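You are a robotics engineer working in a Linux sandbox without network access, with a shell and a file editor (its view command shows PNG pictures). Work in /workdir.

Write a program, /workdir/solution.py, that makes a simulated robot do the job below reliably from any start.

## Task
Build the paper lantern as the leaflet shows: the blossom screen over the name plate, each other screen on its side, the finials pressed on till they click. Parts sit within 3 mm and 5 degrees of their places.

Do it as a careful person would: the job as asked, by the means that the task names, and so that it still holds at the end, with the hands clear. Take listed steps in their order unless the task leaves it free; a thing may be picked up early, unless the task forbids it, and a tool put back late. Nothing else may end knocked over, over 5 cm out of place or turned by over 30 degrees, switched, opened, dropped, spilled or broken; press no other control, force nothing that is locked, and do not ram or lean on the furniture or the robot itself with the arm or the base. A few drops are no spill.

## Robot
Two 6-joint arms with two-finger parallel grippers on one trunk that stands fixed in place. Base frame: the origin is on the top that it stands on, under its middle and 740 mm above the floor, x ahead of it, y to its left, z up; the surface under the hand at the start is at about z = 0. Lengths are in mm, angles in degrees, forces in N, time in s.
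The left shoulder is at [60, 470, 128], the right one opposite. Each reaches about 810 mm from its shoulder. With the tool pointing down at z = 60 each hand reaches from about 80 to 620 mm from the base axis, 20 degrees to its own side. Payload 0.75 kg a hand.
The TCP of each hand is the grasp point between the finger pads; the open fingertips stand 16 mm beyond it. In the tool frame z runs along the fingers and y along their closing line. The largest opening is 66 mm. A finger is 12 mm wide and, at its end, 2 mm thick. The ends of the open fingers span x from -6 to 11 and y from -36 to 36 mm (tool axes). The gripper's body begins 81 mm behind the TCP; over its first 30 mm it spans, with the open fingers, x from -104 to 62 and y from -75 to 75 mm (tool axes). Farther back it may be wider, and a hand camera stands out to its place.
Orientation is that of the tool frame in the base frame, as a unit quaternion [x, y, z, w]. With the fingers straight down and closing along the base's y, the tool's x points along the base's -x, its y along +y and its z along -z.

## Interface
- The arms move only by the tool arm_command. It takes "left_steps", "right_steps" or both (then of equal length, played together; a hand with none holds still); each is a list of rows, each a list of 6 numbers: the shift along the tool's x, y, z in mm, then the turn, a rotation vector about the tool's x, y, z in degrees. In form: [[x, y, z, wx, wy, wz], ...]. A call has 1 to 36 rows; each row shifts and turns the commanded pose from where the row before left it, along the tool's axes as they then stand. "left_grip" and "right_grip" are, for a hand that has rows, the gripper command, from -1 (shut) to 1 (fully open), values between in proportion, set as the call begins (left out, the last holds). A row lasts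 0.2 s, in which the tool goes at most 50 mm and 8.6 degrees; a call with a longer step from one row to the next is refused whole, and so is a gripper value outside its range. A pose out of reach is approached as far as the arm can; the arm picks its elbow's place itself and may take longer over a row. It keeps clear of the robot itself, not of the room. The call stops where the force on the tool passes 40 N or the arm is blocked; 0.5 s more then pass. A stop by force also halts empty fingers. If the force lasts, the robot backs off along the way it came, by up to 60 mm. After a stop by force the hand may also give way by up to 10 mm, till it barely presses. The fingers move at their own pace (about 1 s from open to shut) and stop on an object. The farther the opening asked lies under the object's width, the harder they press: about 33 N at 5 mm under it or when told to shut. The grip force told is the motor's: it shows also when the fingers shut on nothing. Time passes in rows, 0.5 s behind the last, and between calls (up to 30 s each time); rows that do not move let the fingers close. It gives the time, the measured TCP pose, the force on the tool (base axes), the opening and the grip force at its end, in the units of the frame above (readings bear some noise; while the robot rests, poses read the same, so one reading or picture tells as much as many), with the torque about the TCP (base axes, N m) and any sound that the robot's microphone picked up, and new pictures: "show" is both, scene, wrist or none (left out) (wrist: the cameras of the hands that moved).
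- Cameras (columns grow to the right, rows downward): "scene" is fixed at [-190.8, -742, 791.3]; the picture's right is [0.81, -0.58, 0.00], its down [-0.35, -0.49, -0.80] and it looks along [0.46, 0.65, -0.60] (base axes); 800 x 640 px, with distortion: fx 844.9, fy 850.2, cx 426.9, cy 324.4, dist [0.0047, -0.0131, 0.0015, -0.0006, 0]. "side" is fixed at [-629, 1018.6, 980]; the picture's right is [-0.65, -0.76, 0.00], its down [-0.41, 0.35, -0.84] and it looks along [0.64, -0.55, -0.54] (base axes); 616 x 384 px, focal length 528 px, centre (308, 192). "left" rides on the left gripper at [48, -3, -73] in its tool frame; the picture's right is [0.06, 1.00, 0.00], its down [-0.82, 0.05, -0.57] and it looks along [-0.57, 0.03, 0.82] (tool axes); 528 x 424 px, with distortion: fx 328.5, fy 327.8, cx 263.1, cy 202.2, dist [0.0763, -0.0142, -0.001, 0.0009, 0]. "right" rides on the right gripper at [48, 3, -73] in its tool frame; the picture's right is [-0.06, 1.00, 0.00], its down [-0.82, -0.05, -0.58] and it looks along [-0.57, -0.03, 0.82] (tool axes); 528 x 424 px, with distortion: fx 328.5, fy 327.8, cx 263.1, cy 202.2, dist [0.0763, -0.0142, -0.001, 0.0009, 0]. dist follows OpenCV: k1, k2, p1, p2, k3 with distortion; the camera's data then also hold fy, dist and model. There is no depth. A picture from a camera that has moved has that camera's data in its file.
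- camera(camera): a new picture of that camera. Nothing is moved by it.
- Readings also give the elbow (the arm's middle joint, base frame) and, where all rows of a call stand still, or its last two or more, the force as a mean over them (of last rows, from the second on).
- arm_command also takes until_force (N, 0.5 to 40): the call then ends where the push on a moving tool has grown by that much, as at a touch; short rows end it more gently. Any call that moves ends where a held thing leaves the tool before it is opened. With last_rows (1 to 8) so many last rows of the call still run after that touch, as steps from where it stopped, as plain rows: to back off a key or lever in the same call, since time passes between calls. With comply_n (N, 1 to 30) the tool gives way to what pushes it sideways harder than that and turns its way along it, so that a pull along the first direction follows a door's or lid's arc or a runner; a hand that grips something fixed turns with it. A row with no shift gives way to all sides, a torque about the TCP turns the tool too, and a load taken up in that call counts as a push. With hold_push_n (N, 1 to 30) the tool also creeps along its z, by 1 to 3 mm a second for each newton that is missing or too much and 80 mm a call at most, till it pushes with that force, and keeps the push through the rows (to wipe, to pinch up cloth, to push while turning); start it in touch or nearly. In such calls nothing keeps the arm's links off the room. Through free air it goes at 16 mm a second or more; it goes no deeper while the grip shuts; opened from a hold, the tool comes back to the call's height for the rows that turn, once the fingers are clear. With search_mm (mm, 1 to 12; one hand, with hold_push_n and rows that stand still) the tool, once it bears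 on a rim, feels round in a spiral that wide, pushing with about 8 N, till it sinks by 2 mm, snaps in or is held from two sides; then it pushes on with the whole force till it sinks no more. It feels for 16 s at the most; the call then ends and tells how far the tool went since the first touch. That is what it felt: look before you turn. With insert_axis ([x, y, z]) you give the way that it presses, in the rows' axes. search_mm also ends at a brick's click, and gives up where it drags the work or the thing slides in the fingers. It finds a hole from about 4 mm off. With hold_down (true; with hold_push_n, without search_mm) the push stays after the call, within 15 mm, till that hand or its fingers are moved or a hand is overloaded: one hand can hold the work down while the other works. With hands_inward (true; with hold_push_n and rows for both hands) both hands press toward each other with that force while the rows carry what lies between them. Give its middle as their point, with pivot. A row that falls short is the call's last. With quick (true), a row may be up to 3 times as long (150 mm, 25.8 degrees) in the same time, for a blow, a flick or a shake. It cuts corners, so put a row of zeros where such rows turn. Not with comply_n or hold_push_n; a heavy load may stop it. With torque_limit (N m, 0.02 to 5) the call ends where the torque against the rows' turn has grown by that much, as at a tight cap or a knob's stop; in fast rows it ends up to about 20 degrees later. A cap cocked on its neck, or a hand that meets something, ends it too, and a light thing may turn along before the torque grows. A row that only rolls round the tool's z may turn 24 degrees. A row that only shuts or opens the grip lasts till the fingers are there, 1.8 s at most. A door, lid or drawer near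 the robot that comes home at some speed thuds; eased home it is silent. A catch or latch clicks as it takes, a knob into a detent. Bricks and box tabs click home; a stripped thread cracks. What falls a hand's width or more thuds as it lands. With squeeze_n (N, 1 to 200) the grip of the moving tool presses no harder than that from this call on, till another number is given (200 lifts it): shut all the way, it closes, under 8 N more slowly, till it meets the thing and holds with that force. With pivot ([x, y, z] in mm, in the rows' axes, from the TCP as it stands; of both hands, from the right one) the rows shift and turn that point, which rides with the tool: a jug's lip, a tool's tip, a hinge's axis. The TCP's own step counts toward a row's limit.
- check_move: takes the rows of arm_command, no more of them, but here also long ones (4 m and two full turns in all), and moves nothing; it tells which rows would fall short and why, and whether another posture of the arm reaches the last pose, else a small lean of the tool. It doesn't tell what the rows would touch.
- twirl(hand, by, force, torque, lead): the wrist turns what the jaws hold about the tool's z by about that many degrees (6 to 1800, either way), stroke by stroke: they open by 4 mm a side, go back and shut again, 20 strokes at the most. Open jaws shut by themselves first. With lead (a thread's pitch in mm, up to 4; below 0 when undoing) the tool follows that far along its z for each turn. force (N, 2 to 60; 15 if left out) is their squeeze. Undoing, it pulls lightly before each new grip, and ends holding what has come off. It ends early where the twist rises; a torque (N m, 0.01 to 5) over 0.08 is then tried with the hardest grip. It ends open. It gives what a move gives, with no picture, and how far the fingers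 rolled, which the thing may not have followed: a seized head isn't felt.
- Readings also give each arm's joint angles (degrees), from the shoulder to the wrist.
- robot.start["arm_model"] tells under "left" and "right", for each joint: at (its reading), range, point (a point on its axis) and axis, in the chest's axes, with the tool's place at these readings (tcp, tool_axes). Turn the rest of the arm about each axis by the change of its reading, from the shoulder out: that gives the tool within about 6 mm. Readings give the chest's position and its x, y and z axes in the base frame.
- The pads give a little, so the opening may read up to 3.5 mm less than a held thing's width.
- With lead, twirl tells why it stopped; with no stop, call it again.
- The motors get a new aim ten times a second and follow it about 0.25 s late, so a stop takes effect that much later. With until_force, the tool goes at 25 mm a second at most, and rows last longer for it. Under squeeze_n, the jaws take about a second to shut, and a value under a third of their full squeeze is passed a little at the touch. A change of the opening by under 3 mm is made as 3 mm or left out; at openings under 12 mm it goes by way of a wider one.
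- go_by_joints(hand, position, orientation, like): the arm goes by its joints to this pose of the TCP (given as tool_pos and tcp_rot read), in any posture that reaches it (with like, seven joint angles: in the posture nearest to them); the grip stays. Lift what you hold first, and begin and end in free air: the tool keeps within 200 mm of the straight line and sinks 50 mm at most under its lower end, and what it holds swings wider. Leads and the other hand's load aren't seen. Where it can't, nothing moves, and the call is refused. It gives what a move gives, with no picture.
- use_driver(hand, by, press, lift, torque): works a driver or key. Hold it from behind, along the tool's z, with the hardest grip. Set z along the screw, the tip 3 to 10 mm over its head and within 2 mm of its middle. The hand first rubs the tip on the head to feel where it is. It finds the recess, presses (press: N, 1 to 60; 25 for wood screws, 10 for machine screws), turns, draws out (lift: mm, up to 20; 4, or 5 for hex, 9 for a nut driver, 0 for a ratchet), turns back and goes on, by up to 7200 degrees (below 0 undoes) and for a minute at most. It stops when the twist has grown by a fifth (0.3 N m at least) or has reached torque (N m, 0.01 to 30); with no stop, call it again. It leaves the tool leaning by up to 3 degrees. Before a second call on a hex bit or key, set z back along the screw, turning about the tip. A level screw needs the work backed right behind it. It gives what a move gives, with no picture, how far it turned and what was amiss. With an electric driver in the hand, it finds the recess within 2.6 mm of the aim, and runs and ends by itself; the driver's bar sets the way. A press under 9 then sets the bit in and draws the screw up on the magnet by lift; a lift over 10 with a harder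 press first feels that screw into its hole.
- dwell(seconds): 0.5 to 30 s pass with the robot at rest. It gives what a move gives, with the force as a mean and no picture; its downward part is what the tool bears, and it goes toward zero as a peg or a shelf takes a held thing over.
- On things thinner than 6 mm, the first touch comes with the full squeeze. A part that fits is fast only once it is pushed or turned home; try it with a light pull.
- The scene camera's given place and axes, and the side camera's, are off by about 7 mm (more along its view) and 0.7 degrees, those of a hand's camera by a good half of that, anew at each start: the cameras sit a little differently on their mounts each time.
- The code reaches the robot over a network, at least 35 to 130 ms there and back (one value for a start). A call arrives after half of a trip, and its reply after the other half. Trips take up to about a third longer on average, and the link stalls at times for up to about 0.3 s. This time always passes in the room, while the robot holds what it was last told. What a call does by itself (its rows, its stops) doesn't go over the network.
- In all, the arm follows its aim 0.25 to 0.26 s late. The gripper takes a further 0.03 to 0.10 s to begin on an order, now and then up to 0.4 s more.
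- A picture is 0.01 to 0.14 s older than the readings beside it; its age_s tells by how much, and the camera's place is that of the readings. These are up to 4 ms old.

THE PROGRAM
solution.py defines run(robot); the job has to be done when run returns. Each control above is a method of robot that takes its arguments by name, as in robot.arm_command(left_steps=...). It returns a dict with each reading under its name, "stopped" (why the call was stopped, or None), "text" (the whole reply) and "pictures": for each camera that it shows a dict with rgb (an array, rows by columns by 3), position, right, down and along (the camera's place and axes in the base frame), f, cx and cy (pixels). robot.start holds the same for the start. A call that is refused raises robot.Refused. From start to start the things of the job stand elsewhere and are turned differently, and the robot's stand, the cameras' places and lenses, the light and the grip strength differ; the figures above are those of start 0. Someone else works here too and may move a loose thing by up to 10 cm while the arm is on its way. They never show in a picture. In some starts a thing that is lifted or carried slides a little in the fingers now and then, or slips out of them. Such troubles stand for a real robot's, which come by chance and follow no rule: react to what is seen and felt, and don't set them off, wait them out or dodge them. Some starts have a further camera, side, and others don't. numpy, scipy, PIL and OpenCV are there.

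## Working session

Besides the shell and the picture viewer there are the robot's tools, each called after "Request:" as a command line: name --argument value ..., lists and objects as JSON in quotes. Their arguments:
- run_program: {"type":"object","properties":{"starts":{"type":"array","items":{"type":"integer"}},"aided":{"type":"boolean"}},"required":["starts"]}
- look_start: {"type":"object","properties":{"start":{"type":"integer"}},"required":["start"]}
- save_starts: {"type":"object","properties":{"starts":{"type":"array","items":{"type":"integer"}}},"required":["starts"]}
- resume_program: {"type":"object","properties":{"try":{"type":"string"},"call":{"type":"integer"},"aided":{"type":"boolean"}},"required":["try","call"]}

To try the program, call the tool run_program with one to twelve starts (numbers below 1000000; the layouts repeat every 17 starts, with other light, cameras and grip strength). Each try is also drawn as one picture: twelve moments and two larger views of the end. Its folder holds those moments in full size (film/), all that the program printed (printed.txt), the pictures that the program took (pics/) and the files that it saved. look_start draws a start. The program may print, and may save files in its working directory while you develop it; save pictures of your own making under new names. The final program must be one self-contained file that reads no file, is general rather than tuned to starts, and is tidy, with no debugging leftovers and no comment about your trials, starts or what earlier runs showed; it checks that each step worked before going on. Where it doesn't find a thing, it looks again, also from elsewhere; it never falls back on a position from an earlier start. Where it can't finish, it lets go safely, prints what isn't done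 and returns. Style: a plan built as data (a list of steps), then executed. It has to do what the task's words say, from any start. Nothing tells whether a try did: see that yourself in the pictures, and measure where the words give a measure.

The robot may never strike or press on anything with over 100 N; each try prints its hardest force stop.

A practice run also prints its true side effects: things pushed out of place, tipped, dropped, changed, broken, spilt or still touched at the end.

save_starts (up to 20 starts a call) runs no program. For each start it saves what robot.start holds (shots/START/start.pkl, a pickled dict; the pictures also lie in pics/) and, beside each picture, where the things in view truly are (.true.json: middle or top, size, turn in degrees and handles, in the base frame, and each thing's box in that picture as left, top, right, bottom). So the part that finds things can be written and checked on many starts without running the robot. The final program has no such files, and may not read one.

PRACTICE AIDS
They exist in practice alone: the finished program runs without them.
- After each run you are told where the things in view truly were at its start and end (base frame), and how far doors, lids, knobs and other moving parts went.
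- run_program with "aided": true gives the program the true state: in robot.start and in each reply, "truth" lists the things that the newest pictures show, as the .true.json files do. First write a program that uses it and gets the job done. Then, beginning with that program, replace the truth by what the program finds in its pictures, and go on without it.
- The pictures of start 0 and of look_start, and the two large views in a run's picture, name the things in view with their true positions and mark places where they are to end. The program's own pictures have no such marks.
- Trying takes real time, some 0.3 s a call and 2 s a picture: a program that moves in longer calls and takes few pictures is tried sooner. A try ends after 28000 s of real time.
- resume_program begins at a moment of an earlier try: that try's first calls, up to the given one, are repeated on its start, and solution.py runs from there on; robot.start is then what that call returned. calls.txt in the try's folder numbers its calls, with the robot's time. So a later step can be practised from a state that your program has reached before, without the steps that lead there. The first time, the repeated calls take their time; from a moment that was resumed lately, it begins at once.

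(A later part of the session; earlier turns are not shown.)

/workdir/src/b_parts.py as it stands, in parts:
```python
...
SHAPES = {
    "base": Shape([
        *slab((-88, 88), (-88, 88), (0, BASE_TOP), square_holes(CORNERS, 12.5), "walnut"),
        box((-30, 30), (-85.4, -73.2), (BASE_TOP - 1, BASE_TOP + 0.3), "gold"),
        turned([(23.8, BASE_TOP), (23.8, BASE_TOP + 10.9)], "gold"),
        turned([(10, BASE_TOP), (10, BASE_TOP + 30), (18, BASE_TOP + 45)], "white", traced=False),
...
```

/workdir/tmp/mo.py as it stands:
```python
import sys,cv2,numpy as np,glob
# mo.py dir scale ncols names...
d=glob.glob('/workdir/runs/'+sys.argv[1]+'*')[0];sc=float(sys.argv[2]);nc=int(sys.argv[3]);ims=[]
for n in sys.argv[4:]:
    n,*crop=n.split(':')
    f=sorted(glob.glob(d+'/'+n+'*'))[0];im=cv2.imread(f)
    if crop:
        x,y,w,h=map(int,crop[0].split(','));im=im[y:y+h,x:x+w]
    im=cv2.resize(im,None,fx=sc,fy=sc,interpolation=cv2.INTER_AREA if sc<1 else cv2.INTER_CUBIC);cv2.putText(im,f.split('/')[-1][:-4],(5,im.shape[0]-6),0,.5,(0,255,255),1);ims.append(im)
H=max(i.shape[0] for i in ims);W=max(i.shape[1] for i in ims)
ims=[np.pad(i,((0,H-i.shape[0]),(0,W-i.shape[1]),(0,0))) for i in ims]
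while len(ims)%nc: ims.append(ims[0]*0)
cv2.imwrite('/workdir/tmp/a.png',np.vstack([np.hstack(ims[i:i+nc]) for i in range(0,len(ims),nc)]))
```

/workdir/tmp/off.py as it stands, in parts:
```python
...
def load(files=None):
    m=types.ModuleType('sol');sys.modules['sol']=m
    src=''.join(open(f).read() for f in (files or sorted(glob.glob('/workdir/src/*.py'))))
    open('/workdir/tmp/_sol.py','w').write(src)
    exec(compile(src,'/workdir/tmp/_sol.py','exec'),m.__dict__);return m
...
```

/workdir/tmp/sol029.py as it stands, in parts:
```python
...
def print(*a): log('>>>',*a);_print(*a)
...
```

```bash
cd /workdir && cat src/c_vision.py; cat tmp/dev.py tmp/mk.sh tmp/mkres.sh tmp/t30.py
```

```text
# ---------------------------------------------------------------- what is known of the room

class Node:
    """A frame that hangs on another one (or on the table), perhaps with a shape."""

    def __init__(self, name, index, shape):
        self.name, self.shape = name, shape
        self.span = slice(6 * index, 6 * index + 6)
        self.parent, self.local, self.found = None, np.eye(4), True

    @property
    def pose(self):
        return self.local if self.parent is None else self.parent.pose @ self.local

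    @property
    def place(self):
        return self.pose[:3, 3]

    @property
    def middle(self):
        return apply(self.pose, self.shape.middle)

    @property
    def known(self):
        return all(node.found for node in self.line())

    def line(self):
        return [self] + (self.parent.line() if self.parent else [])


class World:
    """A tree of frames with the joint uncertainty of their local poses (mm and degrees)."""

    def __init__(self):
        self.nodes, self.doubt = [], np.zeros((0, 0))

    def add(self, name, parent, local, spread, shape=None):
        node = Node(name, len(self.nodes), shape)
        self.nodes.append(node)
        self.doubt = np.pad(self.doubt, (0, 6))
        self.hang(node, parent, local, spread)
        return node

    def shown(self):
        """The nodes that pictures can be expected to show, with their numbers."""
        return [(number, node) for number, node in enumerate(self.nodes) if node.shape and node.known]

    def hang(self, node, parent, local, spread=0.0):
        node.parent, node.local = parent, local
        self.doubt[node.span, :] = self.doubt[:, node.span] = 0
        self.loosen(node, spread)

    def loosen(self, node, spread, frame=np.eye(4)):
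        """Add to a node's uncertainty; spread is given in a frame that rides on the node."""
        R = frame[:3, :3]
        root = np.block([[R, np.radians(np.cross(frame[:3, 3], R.T).T)], [0 * R, R]]) * spread
        self.doubt[node.span, node.span] += root @ root.T

    def slide(self, node, spread):
        """Add uncertainty that is given in the room's axes, about the node's middle."""
        self.loosen(node, spread, pose(node.shape.middle, node.pose[:3, :3].T))

    def spin(self, node, T):
        """Turn a node about its own origin, its uncertainty with it."""
        R = np.kron(np.eye(2), T[:3, :3])
        node.local = node.local @ T
        self.doubt[node.span, :] = R.T @ self.doubt[node.span, :]
        self.doubt[:, node.span] = self.doubt[:, node.span] @ R

    def fade(self, node, rest, keep):
        """Let a node's pose decay towards rest, and its uncertainty with it."""
        node.local = rest @ step_pose(keep * step_between(rest, node.local))
        self.doubt[node.span, :] *= keep
        self.doubt[:, node.span] *= keep

    def sensitivity(self, node, seen_from, points, directions):
        """How points of node move along directions, as seen from another node, with every local pose."""
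        J = np.zeros((len(points), len(self.doubt)))
        for sign, chain in ((1, node.line()), (-1, seen_from.line() if seen_from else [])):
            for link in chain:
                T = link.pose
                moment = np.radians(np.cross(points - T[:3, 3], directions))
                J[:, link.span] += sign * np.hstack([directions @ T[:3, :3], moment @ T[:3, :3]])
        return J

    def tie(self, node, seen_from, point, directions, spread):
        """Take in that a point of node lies where it is now thought to, to within spread along directions."""
        J = self.sensitivity(node, seen_from, np.tile(point, (len(directions), 1)), directions)
        shared = self.doubt @ J.T
        self.doubt = self.doubt - shared @ np.linalg.solve(J @ shared + spread ** 2 * np.eye(len(J)), shared.T)

    def save(self):
        return [(n.parent, n.local, n.found) for n in self.nodes], self.doubt.copy()

    def restore(self, saved):
        for node, state in zip(self.nodes, saved[0]):
            node.parent, node.local, node.found = state
        self.doubt = saved[1].copy()


# ---------------------------------------------------------------- pictures

class View:
    """A picture and the node of the camera that took it."""

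    def __init__(self, picture, camera):
        self.camera = camera
        self.rgb = cv2.GaussianBlur(np.asarray(picture["rgb"], np.float32), (0, 0), 0.6)
        self.focal = np.array([picture["f"], picture.get("fy", picture["f"])], float)
        self.centre = np.array([picture["cx"], picture["cy"]], float)
        self.dist = np.asarray(picture.get("dist", np.zeros(5)), float)
        self.size = np.array(self.rgb.shape[1::-1])

    def pixels(self, flat):
        """Pixels of points given as x / z, y / z in the camera's axes."""
        k1, k2, p1, p2, k3 = self.dist
        x, y = np.moveaxis(np.clip(flat, -1.4, 1.4), -1, 0)
        r2 = x * x + y * y
        gain = 1 + r2 * (k1 + r2 * (k2 + r2 * k3))
        bent = [x * gain + 2 * p1 * x * y + p2 * (r2 + 2 * x * x), y * gain + p1 * (r2 + 2 * y * y) + 2 * p2 * x * y]
        return np.stack(bent, -1) * self.focal + self.centre

    def rays(self, pixels):
        """The directions, in the room's axes, in which these pixels look."""
        flat = (pixels - self.centre) / self.focal
        for _ in range(4):
            flat = flat + (pixels - self.pixels(flat)) / self.focal
        return np.c_[flat, np.ones(len(flat))] @ self.camera.pose[:3, :3].T

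    def flatten(self, points):
        seen = apply(inverse(self.camera.pose), points)
        return seen[..., :2] / np.maximum(seen[..., 2:], 1e-3), seen[..., 2]

    def inside(self, pixels, margin=3):
        return ((pixels > margin) & (pixels < self.size - 1 - margin)).all(-1)

    def shaded(self, pixels):
        """Whether the robot's own black parts fill the picture at these pixels."""
        u, v = np.round(pixels).astype(int).T
        tones = tone(self.rgb[v, u])
        return (tones[:, 0] < 4.45) & (np.abs(tones[:, 1:]).max(1) < 0.2)

    def read(self, pixels):
        u, v = np.moveaxis(pixels.astype(np.float32), -1, 0)
        return cv2.remap(self.rgb, u, v, cv2.INTER_CUBIC, borderMode=cv2.BORDER_REPLICATE)


Hits = namedtuple("Hits", "depth normal material")


def cast(world, camera, flat):
    """What the camera's rays meet first."""
    C = camera.pose
    rays = np.c_[flat, np.ones(len(flat))]
    depth = C[2, 3] / np.maximum(-rays @ C[2, :3], 1e-3)
    hits = Hits(depth, np.tile(Z, (len(flat), 1)), np.zeros(len(flat), int))
    for _, node in world.shown():
        T = node.pose
        to_camera = inverse(C) @ T
        eye = inverse(to_camera)[:3, 3]
        for solid in node.shape.solids:
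            corners = apply(to_camera, solid.corners)
            if corners[:, 2].max() < 1:
                continue
            which = np.arange(len(flat))
            if corners[:, 2].min() > 1:
                outline = corners[:, :2] / corners[:, 2:]
                low, high = outline.min(0), outline.max(0)
                which = which[(flat[:, 0] > low[0]) & (flat[:, 0] < high[0])
                              & (flat[:, 1] > low[1]) & (flat[:, 1] < high[1])]
            if not len(which):
                continue
            normals = solid.planes[:, :3]
            rate = rays[which] @ (to_camera[:3, :3] @ normals.T) + 1e-12
            reach = -(normals @ eye + solid.planes[:, 3]) / rate
            entries = np.where(rate < 0, reach, -np.inf)
            entry = entries.max(1)
            met = (entry < np.where(rate > 0, reach, np.inf).min(1)) & (entry > 0) & (entry < depth[which])
            which = which[met]
            depth[which] = entry[met]
            hits.normal[which] = normals[entries[met].argmax(1)] @ T[:3, :3].T
            hits.material[which] = solid.material
    return hits


Edges = namedtuple("Edges", "owner point pixel normal step J")
EDGE_SPACING = 4.0      # pixels between the points at which an edge is looked for
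EDGE_NOISE = 1.4        # pixels; wider than one point's scatter, as neighbours share their errors


def expected_edges(world, view):
    """Points of the edges that the view should show, with the colour step across each."""
    C = view.camera.pose
    focal = view.focal.mean()
    found = []
    for number, node in world.shown():
        T, rows = node.pose, node.shape.edges
        sight = apply(inverse(T), C[:3, 3]) - rows[:, :3]
        front1, front2 = (sight * rows[:, 6:9]).sum(1) > 0, (sight * rows[:, 9:12]).sum(1) > 0
        sharp = (rows[:, 6:9] * rows[:, 9:12]).sum(1) < 0.5
        rows = rows[(front1 != front2) | (front1 & sharp)]
        points = apply(T, rows[:, :3])
        flat, depth = view.flatten(points)
        along = view.flatten(points + 0.1 * rows[:, 3:6] @ T[:3, :3].T)[0] - flat
        rate = np.linalg.norm(along, axis=1) + 1e-12
        keep = (depth > 10) & view.inside(view.pixels(flat), 5)
        keep &= rows[:, 13] < 10 * rate * focal * rows[:, 12] / EDGE_SPACING
        across = np.c_[-along[:, 1], along[:, 0]] / rate[:, None]
        found.append(np.c_[np.full(len(rows), number), points, flat, depth, across][keep])
    found = np.vstack(found)
    found = found[cast(world, view.camera, found[:, 4:6]).depth > found[:, 6] - 0.4]
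    probes = found[:, 4:6] + np.array([-2.6, -0.25, 0.25, 2.6])[:, None, None] * found[:, 7:9] / focal
    hits = cast(world, view.camera, probes.reshape(-1, 2))
    normal, material = hits.normal.reshape(4, -1, 3), hits.material.reshape(4, -1)
    depth = hits.depth.reshape(4, -1)
    alike = (material[:-1] == material[1:]) & ((normal[:-1] * normal[1:]).sum(2) > [[0.3], [0.9], [0.3]])
    keep = alike[0] & alike[2] & (~alike[1] | (np.abs(depth[1] - depth[2]) > 8))
    look = TONES[material] + np.multiply.outer(0.45 * normal[..., 2], X)
    owner, points, flat, depth, across = np.split(found[keep], [1, 4, 6, 7], axis=1)
    owner = owner[:, 0].astype(int)
    pixel = view.pixels(flat)
    normal = (view.pixels(flat + 1e-4 * across) - pixel) / 1e-4
    gain = np.linalg.norm(normal, axis=1, keepdims=True)
    pull = (np.c_[across, -(across * flat).sum(1)] * gain / depth) @ C[:3, :3].T
    J = np.zeros((len(owner), len(world.doubt)))
    for number in np.unique(owner):
        mine = owner == number
        J[mine] = world.sensitivity(world.nodes[number], view.camera, points[mine], pull[mine])
    return Edges(owner, points, pixel, normal / gain, (look[3] - look[0])[keep], J)


def find_edges(view, edges, reach, most=5):
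    """For each expected point: the offsets (pixels) of the picture's edges across it, and how well they suit."""
    if not len(edges.owner):
        return np.zeros((0, most)), np.zeros((0, most))
    half = int(max(reach.max(), most)) + 3
    offsets = np.arange(-half, half + 0.1, 0.5)
    line = edges.pixel[:, None] + offsets[:, None] * edges.normal[:, None]
    side = 1.5 * edges.normal[:, None, ::-1] * [1, -1]
    strips = [view.read(line + k * side) for k in (-1, 0, 1)]
    strip = np.maximum(sum(strips) / 3, 0)
    slope = np.linalg.norm(strip[:, 6:-4] - strip[:, 4:-6], axis=2)
    sideways = np.linalg.norm(strips[2] - strips[0], axis=2)[:, 5:-5] / 3
    tones = tone(strip)
    seen = (tones[:, 10:] + tones[:, 9:-1] - tones[:, 1:-9] - tones[:, :-10]) / 2
    miss = seen - edges.step[:, None]
    deeper = np.abs(seen[..., 0]) * (seen[..., 0] * edges.step[:, :1] > 0)
    light = 0.5 + 0.3 * np.abs(edges.step[:, :1]) + 0.6 * deeper
    colour = 0.12 + 0.35 * np.linalg.norm(edges.step[:, 1:], axis=1, keepdims=True) + 0.2 * deeper
    suits = np.exp(-0.5 * ((miss[..., 0] / light) ** 2 + (miss[..., 1:] ** 2).sum(2) / colour ** 2))
    grain = 1.2 + 2 * np.percentile(slope, 30)
    score = (0.06 + 0.94 * suits) * (1 - np.exp(-(slope / grain / 1.5) ** 2)) / (1 + (1.5 * sideways / (slope + 0.1)) ** 4)
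    offsets = offsets[5:-5]
    left, right = np.roll(slope, 1, 1), np.roll(slope, -1, 1)
    peak = (slope > left) & (slope >= right) & (np.abs(offsets) < reach[:, None]) & view.inside(line[:, 5:-5])
    peak[:, [0, -1]] = False
    exact = offsets + 0.25 * (left - right) / np.minimum(left + right - 2 * slope, -1e-6)
    best = np.argsort(-score * peak, 1)[:, :most]
    return np.take_along_axis(exact * peak, best, 1), np.take_along_axis(score * peak, best, 1)


def settle(A, offsets, scores, state, doubt, rounds):
    """Pull the state to the edges while the tolerance contracts; gives state, uncertainty and merit."""
    for _ in range(rounds):
        tolerance = (0.45 + ((A @ doubt) * A).sum(1))[:, None]
        miss = offsets - (A @ state)[:, None]
        share = scores * np.exp(-0.5 * miss ** 2 / tolerance)
        share /= share.sum(1, keepdims=True) + 0.1
        weight = share.sum(1) / (EDGE_NOISE ** 2 + 2 * tolerance[:, 0] - 0.9)
        aim = (share * offsets).sum(1) / (share.sum(1) + 1e-12)
        after = np.linalg.inv(np.eye(len(state)) + (A.T * weight) @ A)
        state = after @ (A.T @ (weight * aim))
        doubt = 0.5 * (doubt + after)
    miss = offsets - (A @ state)[:, None]
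    merit = np.log(0.1 + (scores * np.exp(-0.5 * miss ** 2)).sum(1)).sum() / 4 - 0.5 * state @ state
    return state, after, merit


def likely_states(A, offsets, scores, count):
    """A few states to start from, found by breeding those that bring many edges near to the picture's."""
    dice = np.random.default_rng(0)
    some = dice.permutation(len(A))[:400]
    A, offsets, scores = A[some], offsets[some].astype(np.float32), scores[some].astype(np.float32)
    values, vectors = np.linalg.eigh(A.T @ A / len(A))
    sizes, ways = np.sqrt(values[values > 0.5]), vectors.T[values > 0.5]
    broods = dice.normal(size=(1, 600, len(ways)))
    for tolerance in (5, 4, 3, 2.5, 2):
        miss = offsets - (broods @ ways @ A.T).astype(np.float32)[..., None]
        merits = np.log(0.1 + (scores * np.exp(-0.5 * (miss / tolerance) ** 2)).sum(3)).sum(2) - 2 * (broods ** 2).sum(2)
        best = broods[0, np.argsort(-merits[0])[:count]] if len(broods) == 1 else broods[range(count), merits.argmax(1)]
        broods = best[:, None] + dice.normal(size=(count, 50, len(ways))) * np.minimum(0.6 * tolerance / sizes, 0.4)
        broods[:, 0] = best
    return best @ ways


def fit(world, views, passes=3, starts=4):
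    """Update the world from pictures."""
    values, vectors = np.linalg.eigh(world.doubt)
    root = vectors[:, values > 1e-7] * np.sqrt(values[values > 1e-7])
    before = [node.local for node in world.nodes]
    state, doubt = np.zeros(root.shape[1]), np.eye(root.shape[1])
    for turn_number in range(passes):
        parts = []
        for view in views:
            edges = expected_edges(world, view)
            A = edges.J @ root
            reach = np.clip(3 + 3 * np.sqrt(((A @ doubt) * A).sum(1)), 4, 45)
            parts.append((A, *find_edges(view, edges, reach)))
        A, offsets, scores = (np.concatenate(column) for column in zip(*parts))
        offsets = offsets + (A @ state)[:, None]
        tries = [(state, doubt), (state, doubt / 16)]
        if turn_number == 0 and len(A):
            near = np.linalg.inv(np.eye(len(state)) + A.T @ A / len(A) / 2)
            tries += [(start, near) for start in likely_states(A, offsets, scores, starts)]
        state, after, _ = max((settle(A, offsets, scores, *start, 14) for start in tries), key=lambda t: t[2])
        doubt = 0.98 * after + 0.02 * doubt
        change = root @ state
        for node, local in zip(world.nodes, before):
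            node.local = local @ step_pose(change[node.span])
    world.doubt = root @ after @ root.T


class Support(namedtuple("Support", "expected share")):
    """How many edge points of a thing the pictures should show, and what share of them they do."""

    @property
    def evidence(self):
        return self.expected * (2 * self.share - 1)


def support(world, views):
    """The Support that the views give to each node."""
    owners, met = [], []
    for view in views:
        edges = expected_edges(world, view)
        offsets, scores = find_edges(view, edges, np.full(len(edges.owner), 4.0))
        found = ((np.abs(offsets) < 1.2) & (scores > 0.15)).any(1)
        counts = found | ~view.shaded(edges.pixel)
        owners.append(edges.owner[counts])
        met.append(found[counts])
    owners, met = np.concatenate(owners), np.concatenate(met)
    return {node: Support(int((owners == n).sum()), met[owners == n].sum() / max((owners == n).sum(), 1))
            for n, node in enumerate(world.nodes)}


import pickle,time,os
np.set_printoptions(precision=2,suppress=True,linewidth=200)
_print=print
def log(*a):
    with open('log.txt','a') as f: _print(*a,file=f)
def print(*a): log('>>>',*a);_print(*a)
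def overlay(world,view,sc=2):
    e=expected_edges(world,view)
    o,s=find_edges(view,e,np.full(len(e.owner),4.))
    ok=((np.abs(o)<1.2)&(s>.15)).any(1)
    im=cv2.resize((255*(np.clip(view.rgb,0,255)/255)**.75).astype('u1')[...,::-1].copy(),None,fx=sc,fy=sc,interpolation=cv2.INTER_CUBIC)
    for p,k in zip(e.pixel,ok):
        cv2.circle(im,tuple(np.round(((p+.5)*sc-.5)*16).astype(int)),16,(0,255,0) if k else (255,0,255),-1,cv2.LINE_AA,4)
    return im
def _wrap(cls,name,after=None,before=None):
    f=getattr(cls,name)
    def g(s,*a,**k):
        if before: before(s,*a,**k)
        r=f(s,*a,**k)
        if after: after(s,r,*a,**k)
        return r
    g.__name__=name;setattr(cls,name,g)
def _n(s): return s.left.robot.count
def _seen(s): return ' '.join(f'{t.name[:8]}:{a}/{b:.2f}' for t,(a,b) in s.seen.items() if a>5 and t.name!='finger')
def _draw(s):
    for v in s.views: cv2.imwrite(f'o{_n(s):03d}_{"left" if v.camera is s.left.camera else "right"}.jpg',overlay(s.world,v))
def _looked(s,r,*arms):
    log('look',_n(s),''.join(a.side[0] for a in arms),_seen(s));_draw(s);m=getattr(s,'move',None)
    if m: log('    miss',step_between(on(m.host,m.seat),m.part.pose),'inhand',step_between(np.eye(4),m.part.local@m.grasp),m.arm.gap,m.arm.force)
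_wrap(Bench,'look',_looked)
def _rec(s,r,t,v,l):
    if r: log('found',t.name,t.middle,round(heading(t.pose)),round(lean(t.pose)),_seen(s));_draw(s)
_wrap(Bench,'recognise',_rec)
_wrap(Bench,'lose',None,lambda s,t:log('LOSE',_n(s),t.name,t.middle,s.seen.get(t)))
_wrap(Bench,'watch',lambda s,r,arm,p,*a,**k:log('watch',arm.side,r,p,arm.hand.place,round(180-lean(arm.hand.pose))))
_wrap(Bench,'orient',lambda s,r,ts:log('oriented',[(t.name,np.round(t.place[:2]),round(heading(t.pose)),s.votes[t]) for t in ts]))
_wrap(Builder,'next_move',lambda s,m,*a:log('MOVE',_n(s),m.part.name,m.arm.side,round(m.cost,1),'from',m.part.place,'tilt',round(180-lean(m.part.pose@m.grasp)),'to',on(m.host,m.seat)[:3,3]))
_wrap(Builder,'close_on',lambda s,r,arm,part,grasp,h:log('  closed',_n(s),step_between(part.pose@grasp,arm.hand.pose),arm.gap))
_wrap(Builder,'press_home',lambda s,r,seat:log('  pressed',_n(s)))
_wrap(Builder,'sits',lambda s,r,part,host,seat:log('SITS',part.name,r,step_between(on(host,seat),part.pose),s.seen[part].expected,round(s.seen[part].share,2)))
def flat_pose(x,y,z,a): return shift(x,y,z)@turn(Z,a)
def offs(arm): return np.array([heading(inverse(l@turn(Z,a))@j.local) for l,a,j in zip(arm.links,arm.angles,arm.joints)])
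class _P(pickle.Pickler):
    def persistent_id(s,o):
        if isinstance(o,Recorder): return 'robot'
        if isinstance(o,type) and globals().get(o.__name__) is o: return 'c:'+o.__name__
        for k,v in SHAPES.items():
            if o is v: return 's:'+k
def dump_state(shop,extra=None):
    v,shop.views=shop.views,[]
    _P(open(f'state{_n(shop)}.pkl','wb')).dump((shop,extra));shop.views=v
def load_state(f,robot):
    class U(pickle.Unpickler):
        def persistent_load(s,k): return robot if k=='robot' else globals()[k[2:]] if k[0]=='c' else SHAPES[k[2:]]
    return U(open(f,'rb')).load()
_carry=carry_out
def carry_out(b,step,sb):
    i=next((i for i,s in enumerate(PLAN) if s is step),-1)
    log('=====',_n(b),i,step.title,round(time.process_time()));dump_state(b,i);return _carry(b,step,sb)
_run=run
def run(robot): _run(Recorder(robot))
_bm=best_match
def best_match(w,v,l,p,mat,d):
    o=_bm(w,v,l,p,mat,d)
    if o[0]>.1: log('   match',MATERIALS[np.bincount(mat).argmax()],round(o[0],2),o[1][:3,3],round(heading(o[1])))
    return o
_wrap(Bench,'bear_out',lambda s,r,t,*a:log('   bear',t.name,round(r[0],2),r[1],t.place,' '.join(f'{n.name[:6]}:{a}/{b:.2f}' for n,(a,b) in s.seen.items() if t in n.line())))
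#!/bin/bash
# usage: mk.sh extra.py ...
cd /workdir; cat src/*.py tmp/rec.py "$@" > solution.py; python3 -m py_compile solution.py
#!/bin/bash
# mkres.sh run call stop [extra.py]
cd /workdir; cat src/*.py tmp/rec.py tmp/dev.py tmp/res.py $4 > solution.py
echo "CALL=$2;STATE='/workdir/runs/$1/state$2.pkl';STOP=$3" >> solution.py; python3 -m py_compile solution.py
from off import *
import os
# replay from a state with the present code, log to stdout
m=load(sorted(glob.glob('/workdir/src/*.py'))+['/workdir/tmp/rec.py','/workdir/tmp/dev.py'])
r,b,i=from_state(m,sys.argv[1],int(sys.argv[2]));r.stop=int(sys.argv[3])
for a in b.arms: a.robot=Rc(r)
os.makedirs('/workdir/runs/off',exist_ok=True);os.chdir('/workdir/runs/off')
m.log=lambda *a:print(*a)
try:
    for st in m.PLAN[i:]: m._carry(b,st,(m.Trouble,))
except Done: pass
```

```bash
cd /workdir && cat tmp/lg.sh; ls runs | tail -15; W=220 tmp/lg.sh 029_start42 620 720
```

```text
#!/bin/bash
# lg.sh run from-pattern to-pattern : compact log
awk "/$2/,/$3/" /workdir/runs/$1/log.txt | grep -v -E "match|bear" | sed -E 's/(screen r|post rac):[0-9]+\/[0-9.]+ ?//g' | sed -E "s/(${4:-xxx}):[0-9]+\/[0-9.]+ ?//g; s/ +/ /g" | cut -c1-${W:-170}
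028_start31
028_start33
029_start34
029_start35
029_start36
029_start37
029_start38
029_start39
029_start40
029_start41
029_start42
029_start43
029_start45
029_start46
off
```

```bash
cd /workdir && grep -n "=====" runs/029_start42/log.txt | tail -8; awk '/===== 625/,0' runs/029_start42/log.txt | grep -v -E "match" | sed -E 's/(screen r|post rac):[0-9]+\/[0-9.]+ ?//g; s/ +/ /g' | cut -c1-260 | head -60
```

```text
356:===== 486 15 set a finial on pin 4 175
381:===== 534 16 press home the finial on pin 4 196
386:===== 551 17 look over the finials 199
389:===== 553 18 set a finial on pin 1 199
414:===== 602 19 press home the finial on pin 1 216
419:===== 622 20 look over the finials 219
422:===== 625 21 set a finial on pin 2 221
506:===== 751 -1 draw the hands clear 258
===== 625 21 set a finial on pin 2 221
MOVE 625 finial right 10.5 from [ 99.51 -169.81 0. ] tilt 20 to [380. -5. 0.]
look 627 r finial:35/0.86
look 629 r finial:70/0.77
 closed 633 [-0.32 0.7 -0.1 -0.19 -0.03 0.27] 20.9
look 635 r finial:75/0.65
 miss [-115.17 304.94 23.54 0.6 0.29 104.2 ] inhand [-0.3 -0. -0.03 0.34 0.15 -0.02] 20.9 [ 0.3 -0.2 -2.9]
LOSE 637 base [219.97 113.79 53.96] Support(expected=43, share=np.float64(0.16279069767441862))
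look 637 r base:43/0.16 finial:73/0.70
 miss [-0.43 -1.11 53.92 -0.65 -0.66 -0.45] inhand [-0.35 -0.05 0.24 0.25 0.54 0.1 ] 20.9 [0.4 1.1 1.2]
look 645 r finial:73/0.75
MOVE 645 finial left 3.8 from [379.71 -4.75 0. ] tilt 10 to [291.95 163.98 154.95]
look 648 l finial:69/0.94
look 650 l finial:77/0.90
 closed 654 [ 0.37 1.19 1.55 -0.17 -0.4 -0.03] 20.9
look 656 l finial:80/0.59
 miss [-180.1 -56.65 -133.91 -0.02 -0.41 -0.25] inhand [-0.22 -0.03 -1.82 -0. 0.5 -0.03] 20.9 [ 0.9 -1.5 -2.4]
>>> set a finial on pin 2: the crown is not where it was
watch left True [230. 110. 0.] [212.42 156.29 302.79] 10
look 660 l finial:78/0.45
 miss [ 16.34 82.04 125.61 7.39 -24.5 -4.32] inhand [-1.09 0.25 1.12 0.09 6.03 -0.62] 20.9 [ 2.6 -4.4 2.9]
 bear base 0.77 True [220.94 113.69 -0. ] base:44/0.95 blue:1/1.00 red:0/0.00 pink:4/1.00 green:0/0.00 post:0/0.00 post:15/0.60 post:0/0.00 post:0/0.00 crown:164/0.80 finial:24/0.21 finial:30/0.90 finial:24/0.75
found base [220.94 113.69 53.96] 81 0 base:44/0.95 post:15/0.60 crown:164/0.80 finial:70/0.43 finial:24/0.21 finial:30/0.90 finial:24/0.75
watch left True [220.94 113.69 53.96] [180.25 215.18 254.72] 10
look 662 l base:107/0.70 blue:15/1.00 green:68/0.91 post:19/0.63 post:22/0.95 post:41/1.00 crown:174/0.84 finial:74/0.61 finial:26/0.92 finial:49/0.92
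 miss [-144.66 59.21 74.31 6.81 2.11 175.11] inhand [-2.28 0.14 1.51 -0.05 4.84 -1.13] 20.9 [ 1.5 -3. 1.9]
watch left True [220.23 113.06 53.96] [179.45 215.6 254.15] 10
look 664 l base:76/0.59 blue:15/1.00 green:68/0.94 post:19/0.42 post:22/0.95 post:42/0.98 crown:175/0.86 finial:81/0.56 finial:26/0.96 finial:48/0.88
 miss [-145. 58.85 74.6 5.6 1.52 174.81] inhand [-2.14 0.06 1.5 -0.15 4.11 -1.24] 20.9 [ 2.2 -2.6 1.8]
watch left True [220.27 113.08 53.96] [179.13 216.04 253.89] 10
look 666 l base:72/0.56 blue:16/1.00 green:67/0.96 post:19/0.53 post:21/1.00 post:42/1.00 crown:175/0.86 finial:80/0.60 finial:26/0.96 finial:46/0.91
 miss [-145.56 58.47 74.31 5.04 1.26 174.64] inhand [-2. 0.04 1.42 -0.16 3.68 -1.31] 20.9 [-0.4 -0.3 -0.6]
watch left True [220.29 113.04 53.96] [309.74 176.48 259.61] 10
look 668 l base:128/0.22 blue:13/1.00 red:7/1.00 pink:46/1.00 green:51/0.96 post:31/0.61 post:22/0.95 post:28/0.64 post:17/0.76 crown:234/0.83 finial:79/0.52 finial:34/0.00
 miss [-82.52 180.47 80.19 3.4 -2.86 95.33] inhand [-1.88 0.04 0.9 -0.23 3.4 -1.34] 20.9 [-2. 1.9 -2.2]
watch left True [219.86 113.49 53.96] [178.35 214.81 254.99] 10
look 670 l base:71/0.55 blue:16/1.00 green:66/0.97 post:23/0.52 post:22/0.91 post:42/1.00 crown:177/0.86 finial:79/0.57 finial:26/0.92 finial:47/0.91
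 miss [-144.47 56.84 75.06 3.73 1.86 175.1 ] inhand [-1.76 0.01 1.08 -0.31 3. -1.47] 20.9 [ 1.3 -1.9 2. ]
>>> set a finial on pin 2: cannot see which way the base is turned
watch right True [148.33 62.35 166.05] [ 191.01 -124.91 292.03] 40
look 676 lr base:11/0.45 blue:14/1.00 red:39/0.92 green:119/0.58 post:40/0.53 post:8/0.75 post:13/0.85 crown:375/0.70 finial:103/0.54 finial:22/0.82 finial:18/0.89
 miss [-1.16 1.47 47.44 -1.83 -2.37 1.38] inhand [-1.68 0.04 -0.6 -0.24 3.98 -1.69] 20.9 [-0.1 3.3 -1.9]
look 680 lr base:7/0.86 blue:14/1.00 red:33/0.76 green:94/0.72 post:38/0.61 post:8/0.75 post:13/0.85 crown:346/0.76 finial:96/0.50 finial:22/0.95 finial:10/1.00
 miss [ 0.52 0.63 29.5 -0.11 -7.1 0.62] inhand [-3.37 0.19 -4.24 0.2 10.07 -2.05] 20.3 [ 0.2 -0.5 11.4]
look 683 lr blue:15/1.00 red:34/0.79 green:92/0.70 post:48/0.52 post:8/0.75 post:20/0.90 crown:361/0.72 finial:89/0.52 finial:22/0.95 finial:6/1.00
 miss [ 1.08 0.61 30.42 -0.73 -4.34 0.97] inhand [-3.87 0.14 -6.08 -0.09 12.36 -2.21] 19.7 [-0.8 3.3 19.9]
look 687 lr blue:15/1.00 red:31/0.84 green:90/0.71 post:48/0.52 post:9/0.56 post:24/0.83 crown:368/0.78 finial:85/0.49 finial:22/0.86
 miss [ 0.37 0.28 29.84 -0.79 -1.48 0.82] inhand [-4.26 0.15 -6.15 -0.14 12.6 -2.3 ] 19.7 [ 1. -3.8 28.7]
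look 690 lr blue:15/1.00 red:28/0.86 green:88/0.64 post:51/0.53 post:8/0.50 post:22/0.95 crown:360/0.77 finial:91/0.62 finial:22/0.82
 miss [ 0.4 0.45 29.79 -1.44 -1.96 0.08] inhand [ -6.02 -0.05 -12.75 -0.81 13.11 -1.7 ] 19.4 [ 1.1 -1.5 26.9]
>>> set a finial on pin 2: the left arm did not get through: stopped in row 6 (left hand): the force on the tool passed its limit at 43 N (the readings are from after the stop); the commanded pose is now the measured one
watch right True [147.71 63.18 166.4 ] [ 193.67 -138.5 254.3 ] 49
look 698 lr blue:50/0.88 red:32/0.84 green:97/0.69 post:45/0.47 post:10/0.80 post:20/0.95 crown:427/0.70 finial:94/0.62 finial:24/0.92 finial:19/0.53
 miss [-0.48 -0.15 44.79 -1.54 -0.76 0.07] inhand [ -6.58 0.02 -13.61 -0.48 13.68 -1.63] 19.4 [-0.6 -1.1 0.5]
look 702 lr blue:50/0.92 red:29/0.72 green:83/0.73 post:51/0.51 post:10/0.80 post:23/0.96 crown:386/0.66 finial:97/0.60 finial:24/0.75 finial:13/0.77
 miss [ 0.11 0.29 30.47 -1.62 -0.78 0.44] inhand [ -6.42 -0.04 -13.69 -0.6 13.15 -1.42] 19.7 [ 0.8 -1.3 20.1]
look 705 lr blue:50/0.86 red:29/0.90 green:77/0.66 post:52/0.54 post:10/0.80 post:22/0.95 crown:375/0.68 finial:98/0.65 finial:24/0.62 finial:13/0.77
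 miss [ 0.21 0.45 29.77 -1.53 -1.83 0.62] inhand [ -6.47 -0.06 -13.78 -0.67 12.94 -1.35] 19.7 [ 2.3 -5.2 35.7]
>>> set a finial on pin 2: the left arm did not get through: stopped in row 3 (left hand): the force on the tool passed its limit at 42 N (the readings are from after the stop); the commanded pose is now the measured one
watch right True [147.71 63.08 166.42] [ 186.95 -125.05 283.71] 40
```

```bash
cd /workdir && ls runs/029_start42 | grep -E "63[5-9]|660" ; python3 tmp/mo.py 029_start42 0.6 2 o637_right o660_left
```

```text
o635_right.jpg
o637_right.jpg
o660_left.jpg
```

View /workdir/tmp/a.png

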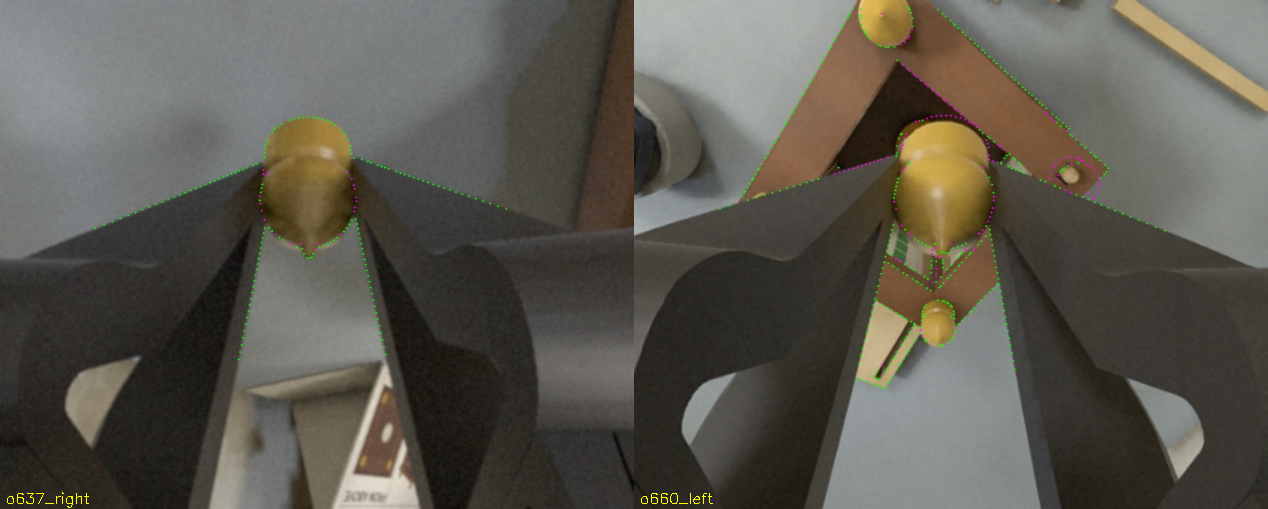

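```bash
cd /workdir && grep -H -E "^LOSE" runs/02[6-9]_*/log.txt | sed 's/runs\///; s/log.txt://; s/np.float64//' | cut -c1-150; grep -E "found base|oriented \[\('base|LOSE" runs/029_start46/log.txt | cut -c1-160; cd tmp; python3 -c "
from off import *
m=load(sorted(glob.glob('/workdir/src/*.py')))
for k,v in m.SHAPES.items(): print(k,len(v.edges))
"
```

```text
026_start11/LOSE 564 finial [388.35  14.27  16.  ] Support(expected=41, share=(0.5853658536585366))
026_start11/LOSE 569 finial [390.07  14.36  11.3 ] Support(expected=17, share=(0.17647058823529413))
027_start17/LOSE 449 finial [  74.26 -113.73   11.3 ] Support(expected=22, share=(0.18181818181818182))
027_start17/LOSE 464 finial [ 182.89 -204.78   16.  ] Support(expected=60, share=(0.03333333333333333))
027_start28/LOSE 170 post [181.16 111.04 102.67] Support(expected=269, share=(0.5762081784386617))
027_start28/LOSE 360 finial [ 381.76 -141.26   11.3 ] Support(expected=15, share=(0.13333333333333333))
028_start18/LOSE 406 finial [ 196.1  -167.15  144.5 ] Support(expected=71, share=(0.647887323943662))
028_start18/LOSE 468 finial [  84.55 -216.97   11.3 ] Support(expected=17, share=(0.0))
028_start19/LOSE 620 finial [ 386.56 -110.34   11.3 ] Support(expected=56, share=(0.5357142857142857))
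028_start19/LOSE 655 finial [382.43 -17.42  16.  ] Support(expected=27, share=(0.0))
028_start21/LOSE 554 finial [ 333.05 -104.28   16.  ] Support(expected=47, share=(0.5531914893617021))
028_start21/LOSE 560 finial [  85.1  -266.52   16.  ] Support(expected=61, share=(0.03278688524590164))
028_start21/LOSE 620 finial [ 340.   -105.78   11.3 ] Support(expected=13, share=(0.15384615384615385))
028_start21/LOSE 655 finial [ 332.93 -104.15   16.  ] Support(expected=57, share=(0.5789473684210527))
028_start23/LOSE 439 finial [ 121.53 -287.32   16.  ] Support(expected=9, share=(0.0))
028_start25/LOSE 464 finial [379.77  -4.48  16.  ] Support(expected=67, share=(0.08955223880597014))
028_start28/LOSE 25 base [193.09  54.18  53.96] Support(expected=225, share=(0.39555555555555555))
028_start28/LOSE 425 finial [ 383.75 -137.51   11.3 ] Support(expected=13, share=(0.15384615384615385))
028_start28/LOSE 518 finial [ 140.05 -361.84   16.  ] Support(expected=10, share=(0.0))
028_start30/LOSE 615 finial [369.28  -5.45  16.  ] Support(expected=52, share=(0.4423076923076923))
028_start30/LOSE 624 finial [366.59  -3.63  16.  ] Support(expected=56, share=(0.6964285714285714))
028_start31/LOSE 491 finial [ 332.75 -175.87   11.3 ] Support(expected=39, share=(0.15384615384615385))
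028_start31/LOSE 603 finial [ 297.82 -226.25   11.3 ] Support(expected=51, share=(0.45098039215686275))
028_start33/LOSE 379 finial [ 174.01 -224.27   16.  ] Support(expected=72, share=(0.09722222222222222))
028_start33/LOSE 387 finial [ 370.24 -103.53   11.3 ] Support(expected=36, share=(0.19444444444444445))
028_start33/LOSE 590 finial [ 108.82 -254.67   11.3 ] Support(expected=41, share=(0.34146341463414637))
029_start34/LOSE 554 finial [ 118.   -205.62  132.74] Support(expected=80, share=(0.5875))
029_start34/LOSE 662 finial [358.01  -6.46  11.3 ] Support(expected=41, share=(0.5853658536585366))
029_start36/LOSE 613 finial [ 385.42 -104.03   11.3 ] Support(expected=17, share=(0.11764705882352941))
029_start38/LOSE 530 finial [ 332.94 -104.31   16.  ] Support(expected=44, share=(0.5454545454545454))
029_start40/LOSE 510 finial [ 120.33 -287.18   16.  ] Support(expected=11, share=(0.0))
029_start41/LOSE 535 finial [309.79  25.5   16.  ] Support(expected=73, share=(0.0273972602739726))
029_start42/LOSE 637 base [219.97 113.79  53.96] Support(expected=43, share=(0.16279069767441862))
029_start42/LOSE 763 finial [379.75  -3.08  16.  ] Support(expected=78, share=(0.0641025641025641))
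029_start45/LOSE 467 finial [ 140.12 -362.91   16.  ] Support(expected=9, share=(0.0))
029_start45/LOSE 489 finial [ 183.22 -287.33   16.  ] Support(expected=20, share=(0.0))
029_start46/LOSE 23 base [195.5   73.96  53.96] Support(expected=260, share=(0.21923076923076923))
found base [195.28  74.49  53.96] 13 0 base:151/0.77
oriented [('base', array([195.,  78.]), -79, array([ 0.9 , -0.3 , -0.29, -0.14]))]
LOSE 23 base [195.5   73.96  53.96] Support(expected=260, share=np.float64(0.21923076923076923))
found base [248.24  81.82  53.96] 98 0 base:172/0.80 screen r:106/0.87 post rac:8/1.00 blue:88/0.90 red:77/0.75 pink:41/0.78 post:34/0.65 crown:121/0.86 finial:
oriented [('base', array([248.,  82.]), -82, array([ 0.9 , -0.29, -0.28, -0.15]))]
base 1880
post 1272
post rack 636
screen rack 2256
crown 1648
finial 832
trunk 0
blue 1290
red 1290
pink 1290
green 1290
```

```bash
cd /workdir && cat tmp/ed.py tmp/off.py tmp/rec.py tmp/res.py
```

```text
def sub(f,a,b,n=1):
    f='/workdir/'+f;s=open(f).read();assert s.count(a)>=1,(f,a);open(f,'w').write(s.replace(a,b,n))
def cut(f,a,b,new):
    f='/workdir/'+f;s=open(f).read();i=s.index(a);j=s.index(b,i) if b else len(s);open(f,'w').write(s[:i]+new+s[j:])
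import sys,types,pickle,glob,time,numpy as np,cv2
sys.path.insert(0,'/workdir/tmp')
np.set_printoptions(precision=2,suppress=True,linewidth=200)
def load(files=None):
    m=types.ModuleType('sol');sys.modules['sol']=m
    src=''.join(open(f).read() for f in (files or sorted(glob.glob('/workdir/src/*.py'))))
    open('/workdir/tmp/_sol.py','w').write(src)
    exec(compile(src,'/workdir/tmp/_sol.py','exec'),m.__dict__);return m
def overlay(m,world,view,sc=2):
    e=m.expected_edges(world,view)
    o,s=m.find_edges(view,e,np.full(len(e.owner),4.))
    ok=((np.abs(o)<1.2)&(s>.15)).any(1)
    im=cv2.resize((255*(np.clip(view.rgb,0,255)/255)**.75).astype('u1')[...,::-1].copy(),None,fx=sc,fy=sc,interpolation=cv2.INTER_CUBIC)
    for p,k in zip(e.pixel,ok):
        cv2.circle(im,tuple(np.round(((p+.5)*sc-.5)*16).astype(int)),16 if sc>1.2 else 10,(0,255,0) if k else (255,0,255),-1,cv2.LINE_AA,4)
    return im
def mosaic(ims,nc,f='/workdir/tmp/a.png'):
    ims=list(ims)
    while len(ims)%nc: ims.append(ims[0]*0)
    cv2.imwrite(f,np.vstack([np.hstack(ims[i:i+nc]) for i in range(0,len(ims),nc)]))
def readrec(d,pics=True):
    out=[];f=open(d+'/rec.pkl','rb')
    while True:
        try: n,k,r=pickle.load(f)
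        except Exception: return out
        if pics:
            for p in (r.get('pictures') or {}).values(): p['rgb']=cv2.imdecode(p['rgb'],1)
        out.append((n,k,r))

class Done(Exception): pass
class Replay:
    class Refused(Exception): pass
    def __init__(s,d,stop=None):
        s.R=readrec(glob.glob('/workdir/runs/'+d+'*')[0]);s.start=s.R[0][2];s.i=0;s.stop=stop
    def __getattr__(s,name):
        def call(**k):
            s.i+=1
            if s.i>=len(s.R) or (s.stop and s.i>s.stop): raise Done()
            n,kk,r=s.R[s.i]
            assert n==name and kk.get('camera')==k.get('camera'),(s.i,n,name)
            if 'refused' in r: raise s.Refused(r['refused'])
            return r
        return call
def replay(m,d,stop=None):
    import os
    r=Replay(d,stop);m.Recorder=lambda x:x
    os.makedirs('/workdir/runs/off',exist_ok=True);os.chdir('/workdir/runs/off')
    try: m.run(r)
    except Done: pass
    os.chdir('/workdir');return r

class Rc:
    def __init__(s,r): s.r=r;s.start=r.start;s.Refused=r.Refused
    count=property(lambda s:s.r.i)
    def __getattr__(s,n): return getattr(s.r,n)
def from_state(m,run,n):
    m.Recorder=Rc;r=Replay(run);r.i=n
    return (r,)+m.load_state(glob.glob(f'/workdir/runs/{run}*/state{n}.pkl')[0],Rc(r))


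class Recorder:
    def __init__(s,robot):
        import pickle
        s.count=0;s._r=robot;s.start=robot.start;s.Refused=robot.Refused;s._f=open('rec.pkl','wb');s._p=pickle;s._save('start',{},robot.start)
    def _save(s,name,k,r):
        r=dict(r)
        if r.get('pictures'): r['pictures']={c:{**p,'rgb':cv2.imencode('.png',np.asarray(p['rgb']))[1]} for c,p in r['pictures'].items()}
        s._p.dump((name,k,r),s._f);s._f.flush()
    def __getattr__(s,name):
        def call(**k):
            s.count+=1
            try: r=getattr(s._r,name)(**k)
            except s._r.Refused as e:
                s._save(name,k,{'refused':str(e)});raise
            s._save(name,k,r);return r
        return call

def run(robot):
    r=Recorder(robot);r.count=CALL
    b,i=load_state(STATE,r)
    if not hasattr(b,'brought'): b.brought=set()
    for a in b.arms: a.robot=r
    sb=(Trouble,robot.Refused)
    left=list(itertools.dropwhile(lambda step: carry_out(b,step,sb),PLAN[i:STOP]))
    print('left',[s.title for s in left])
```

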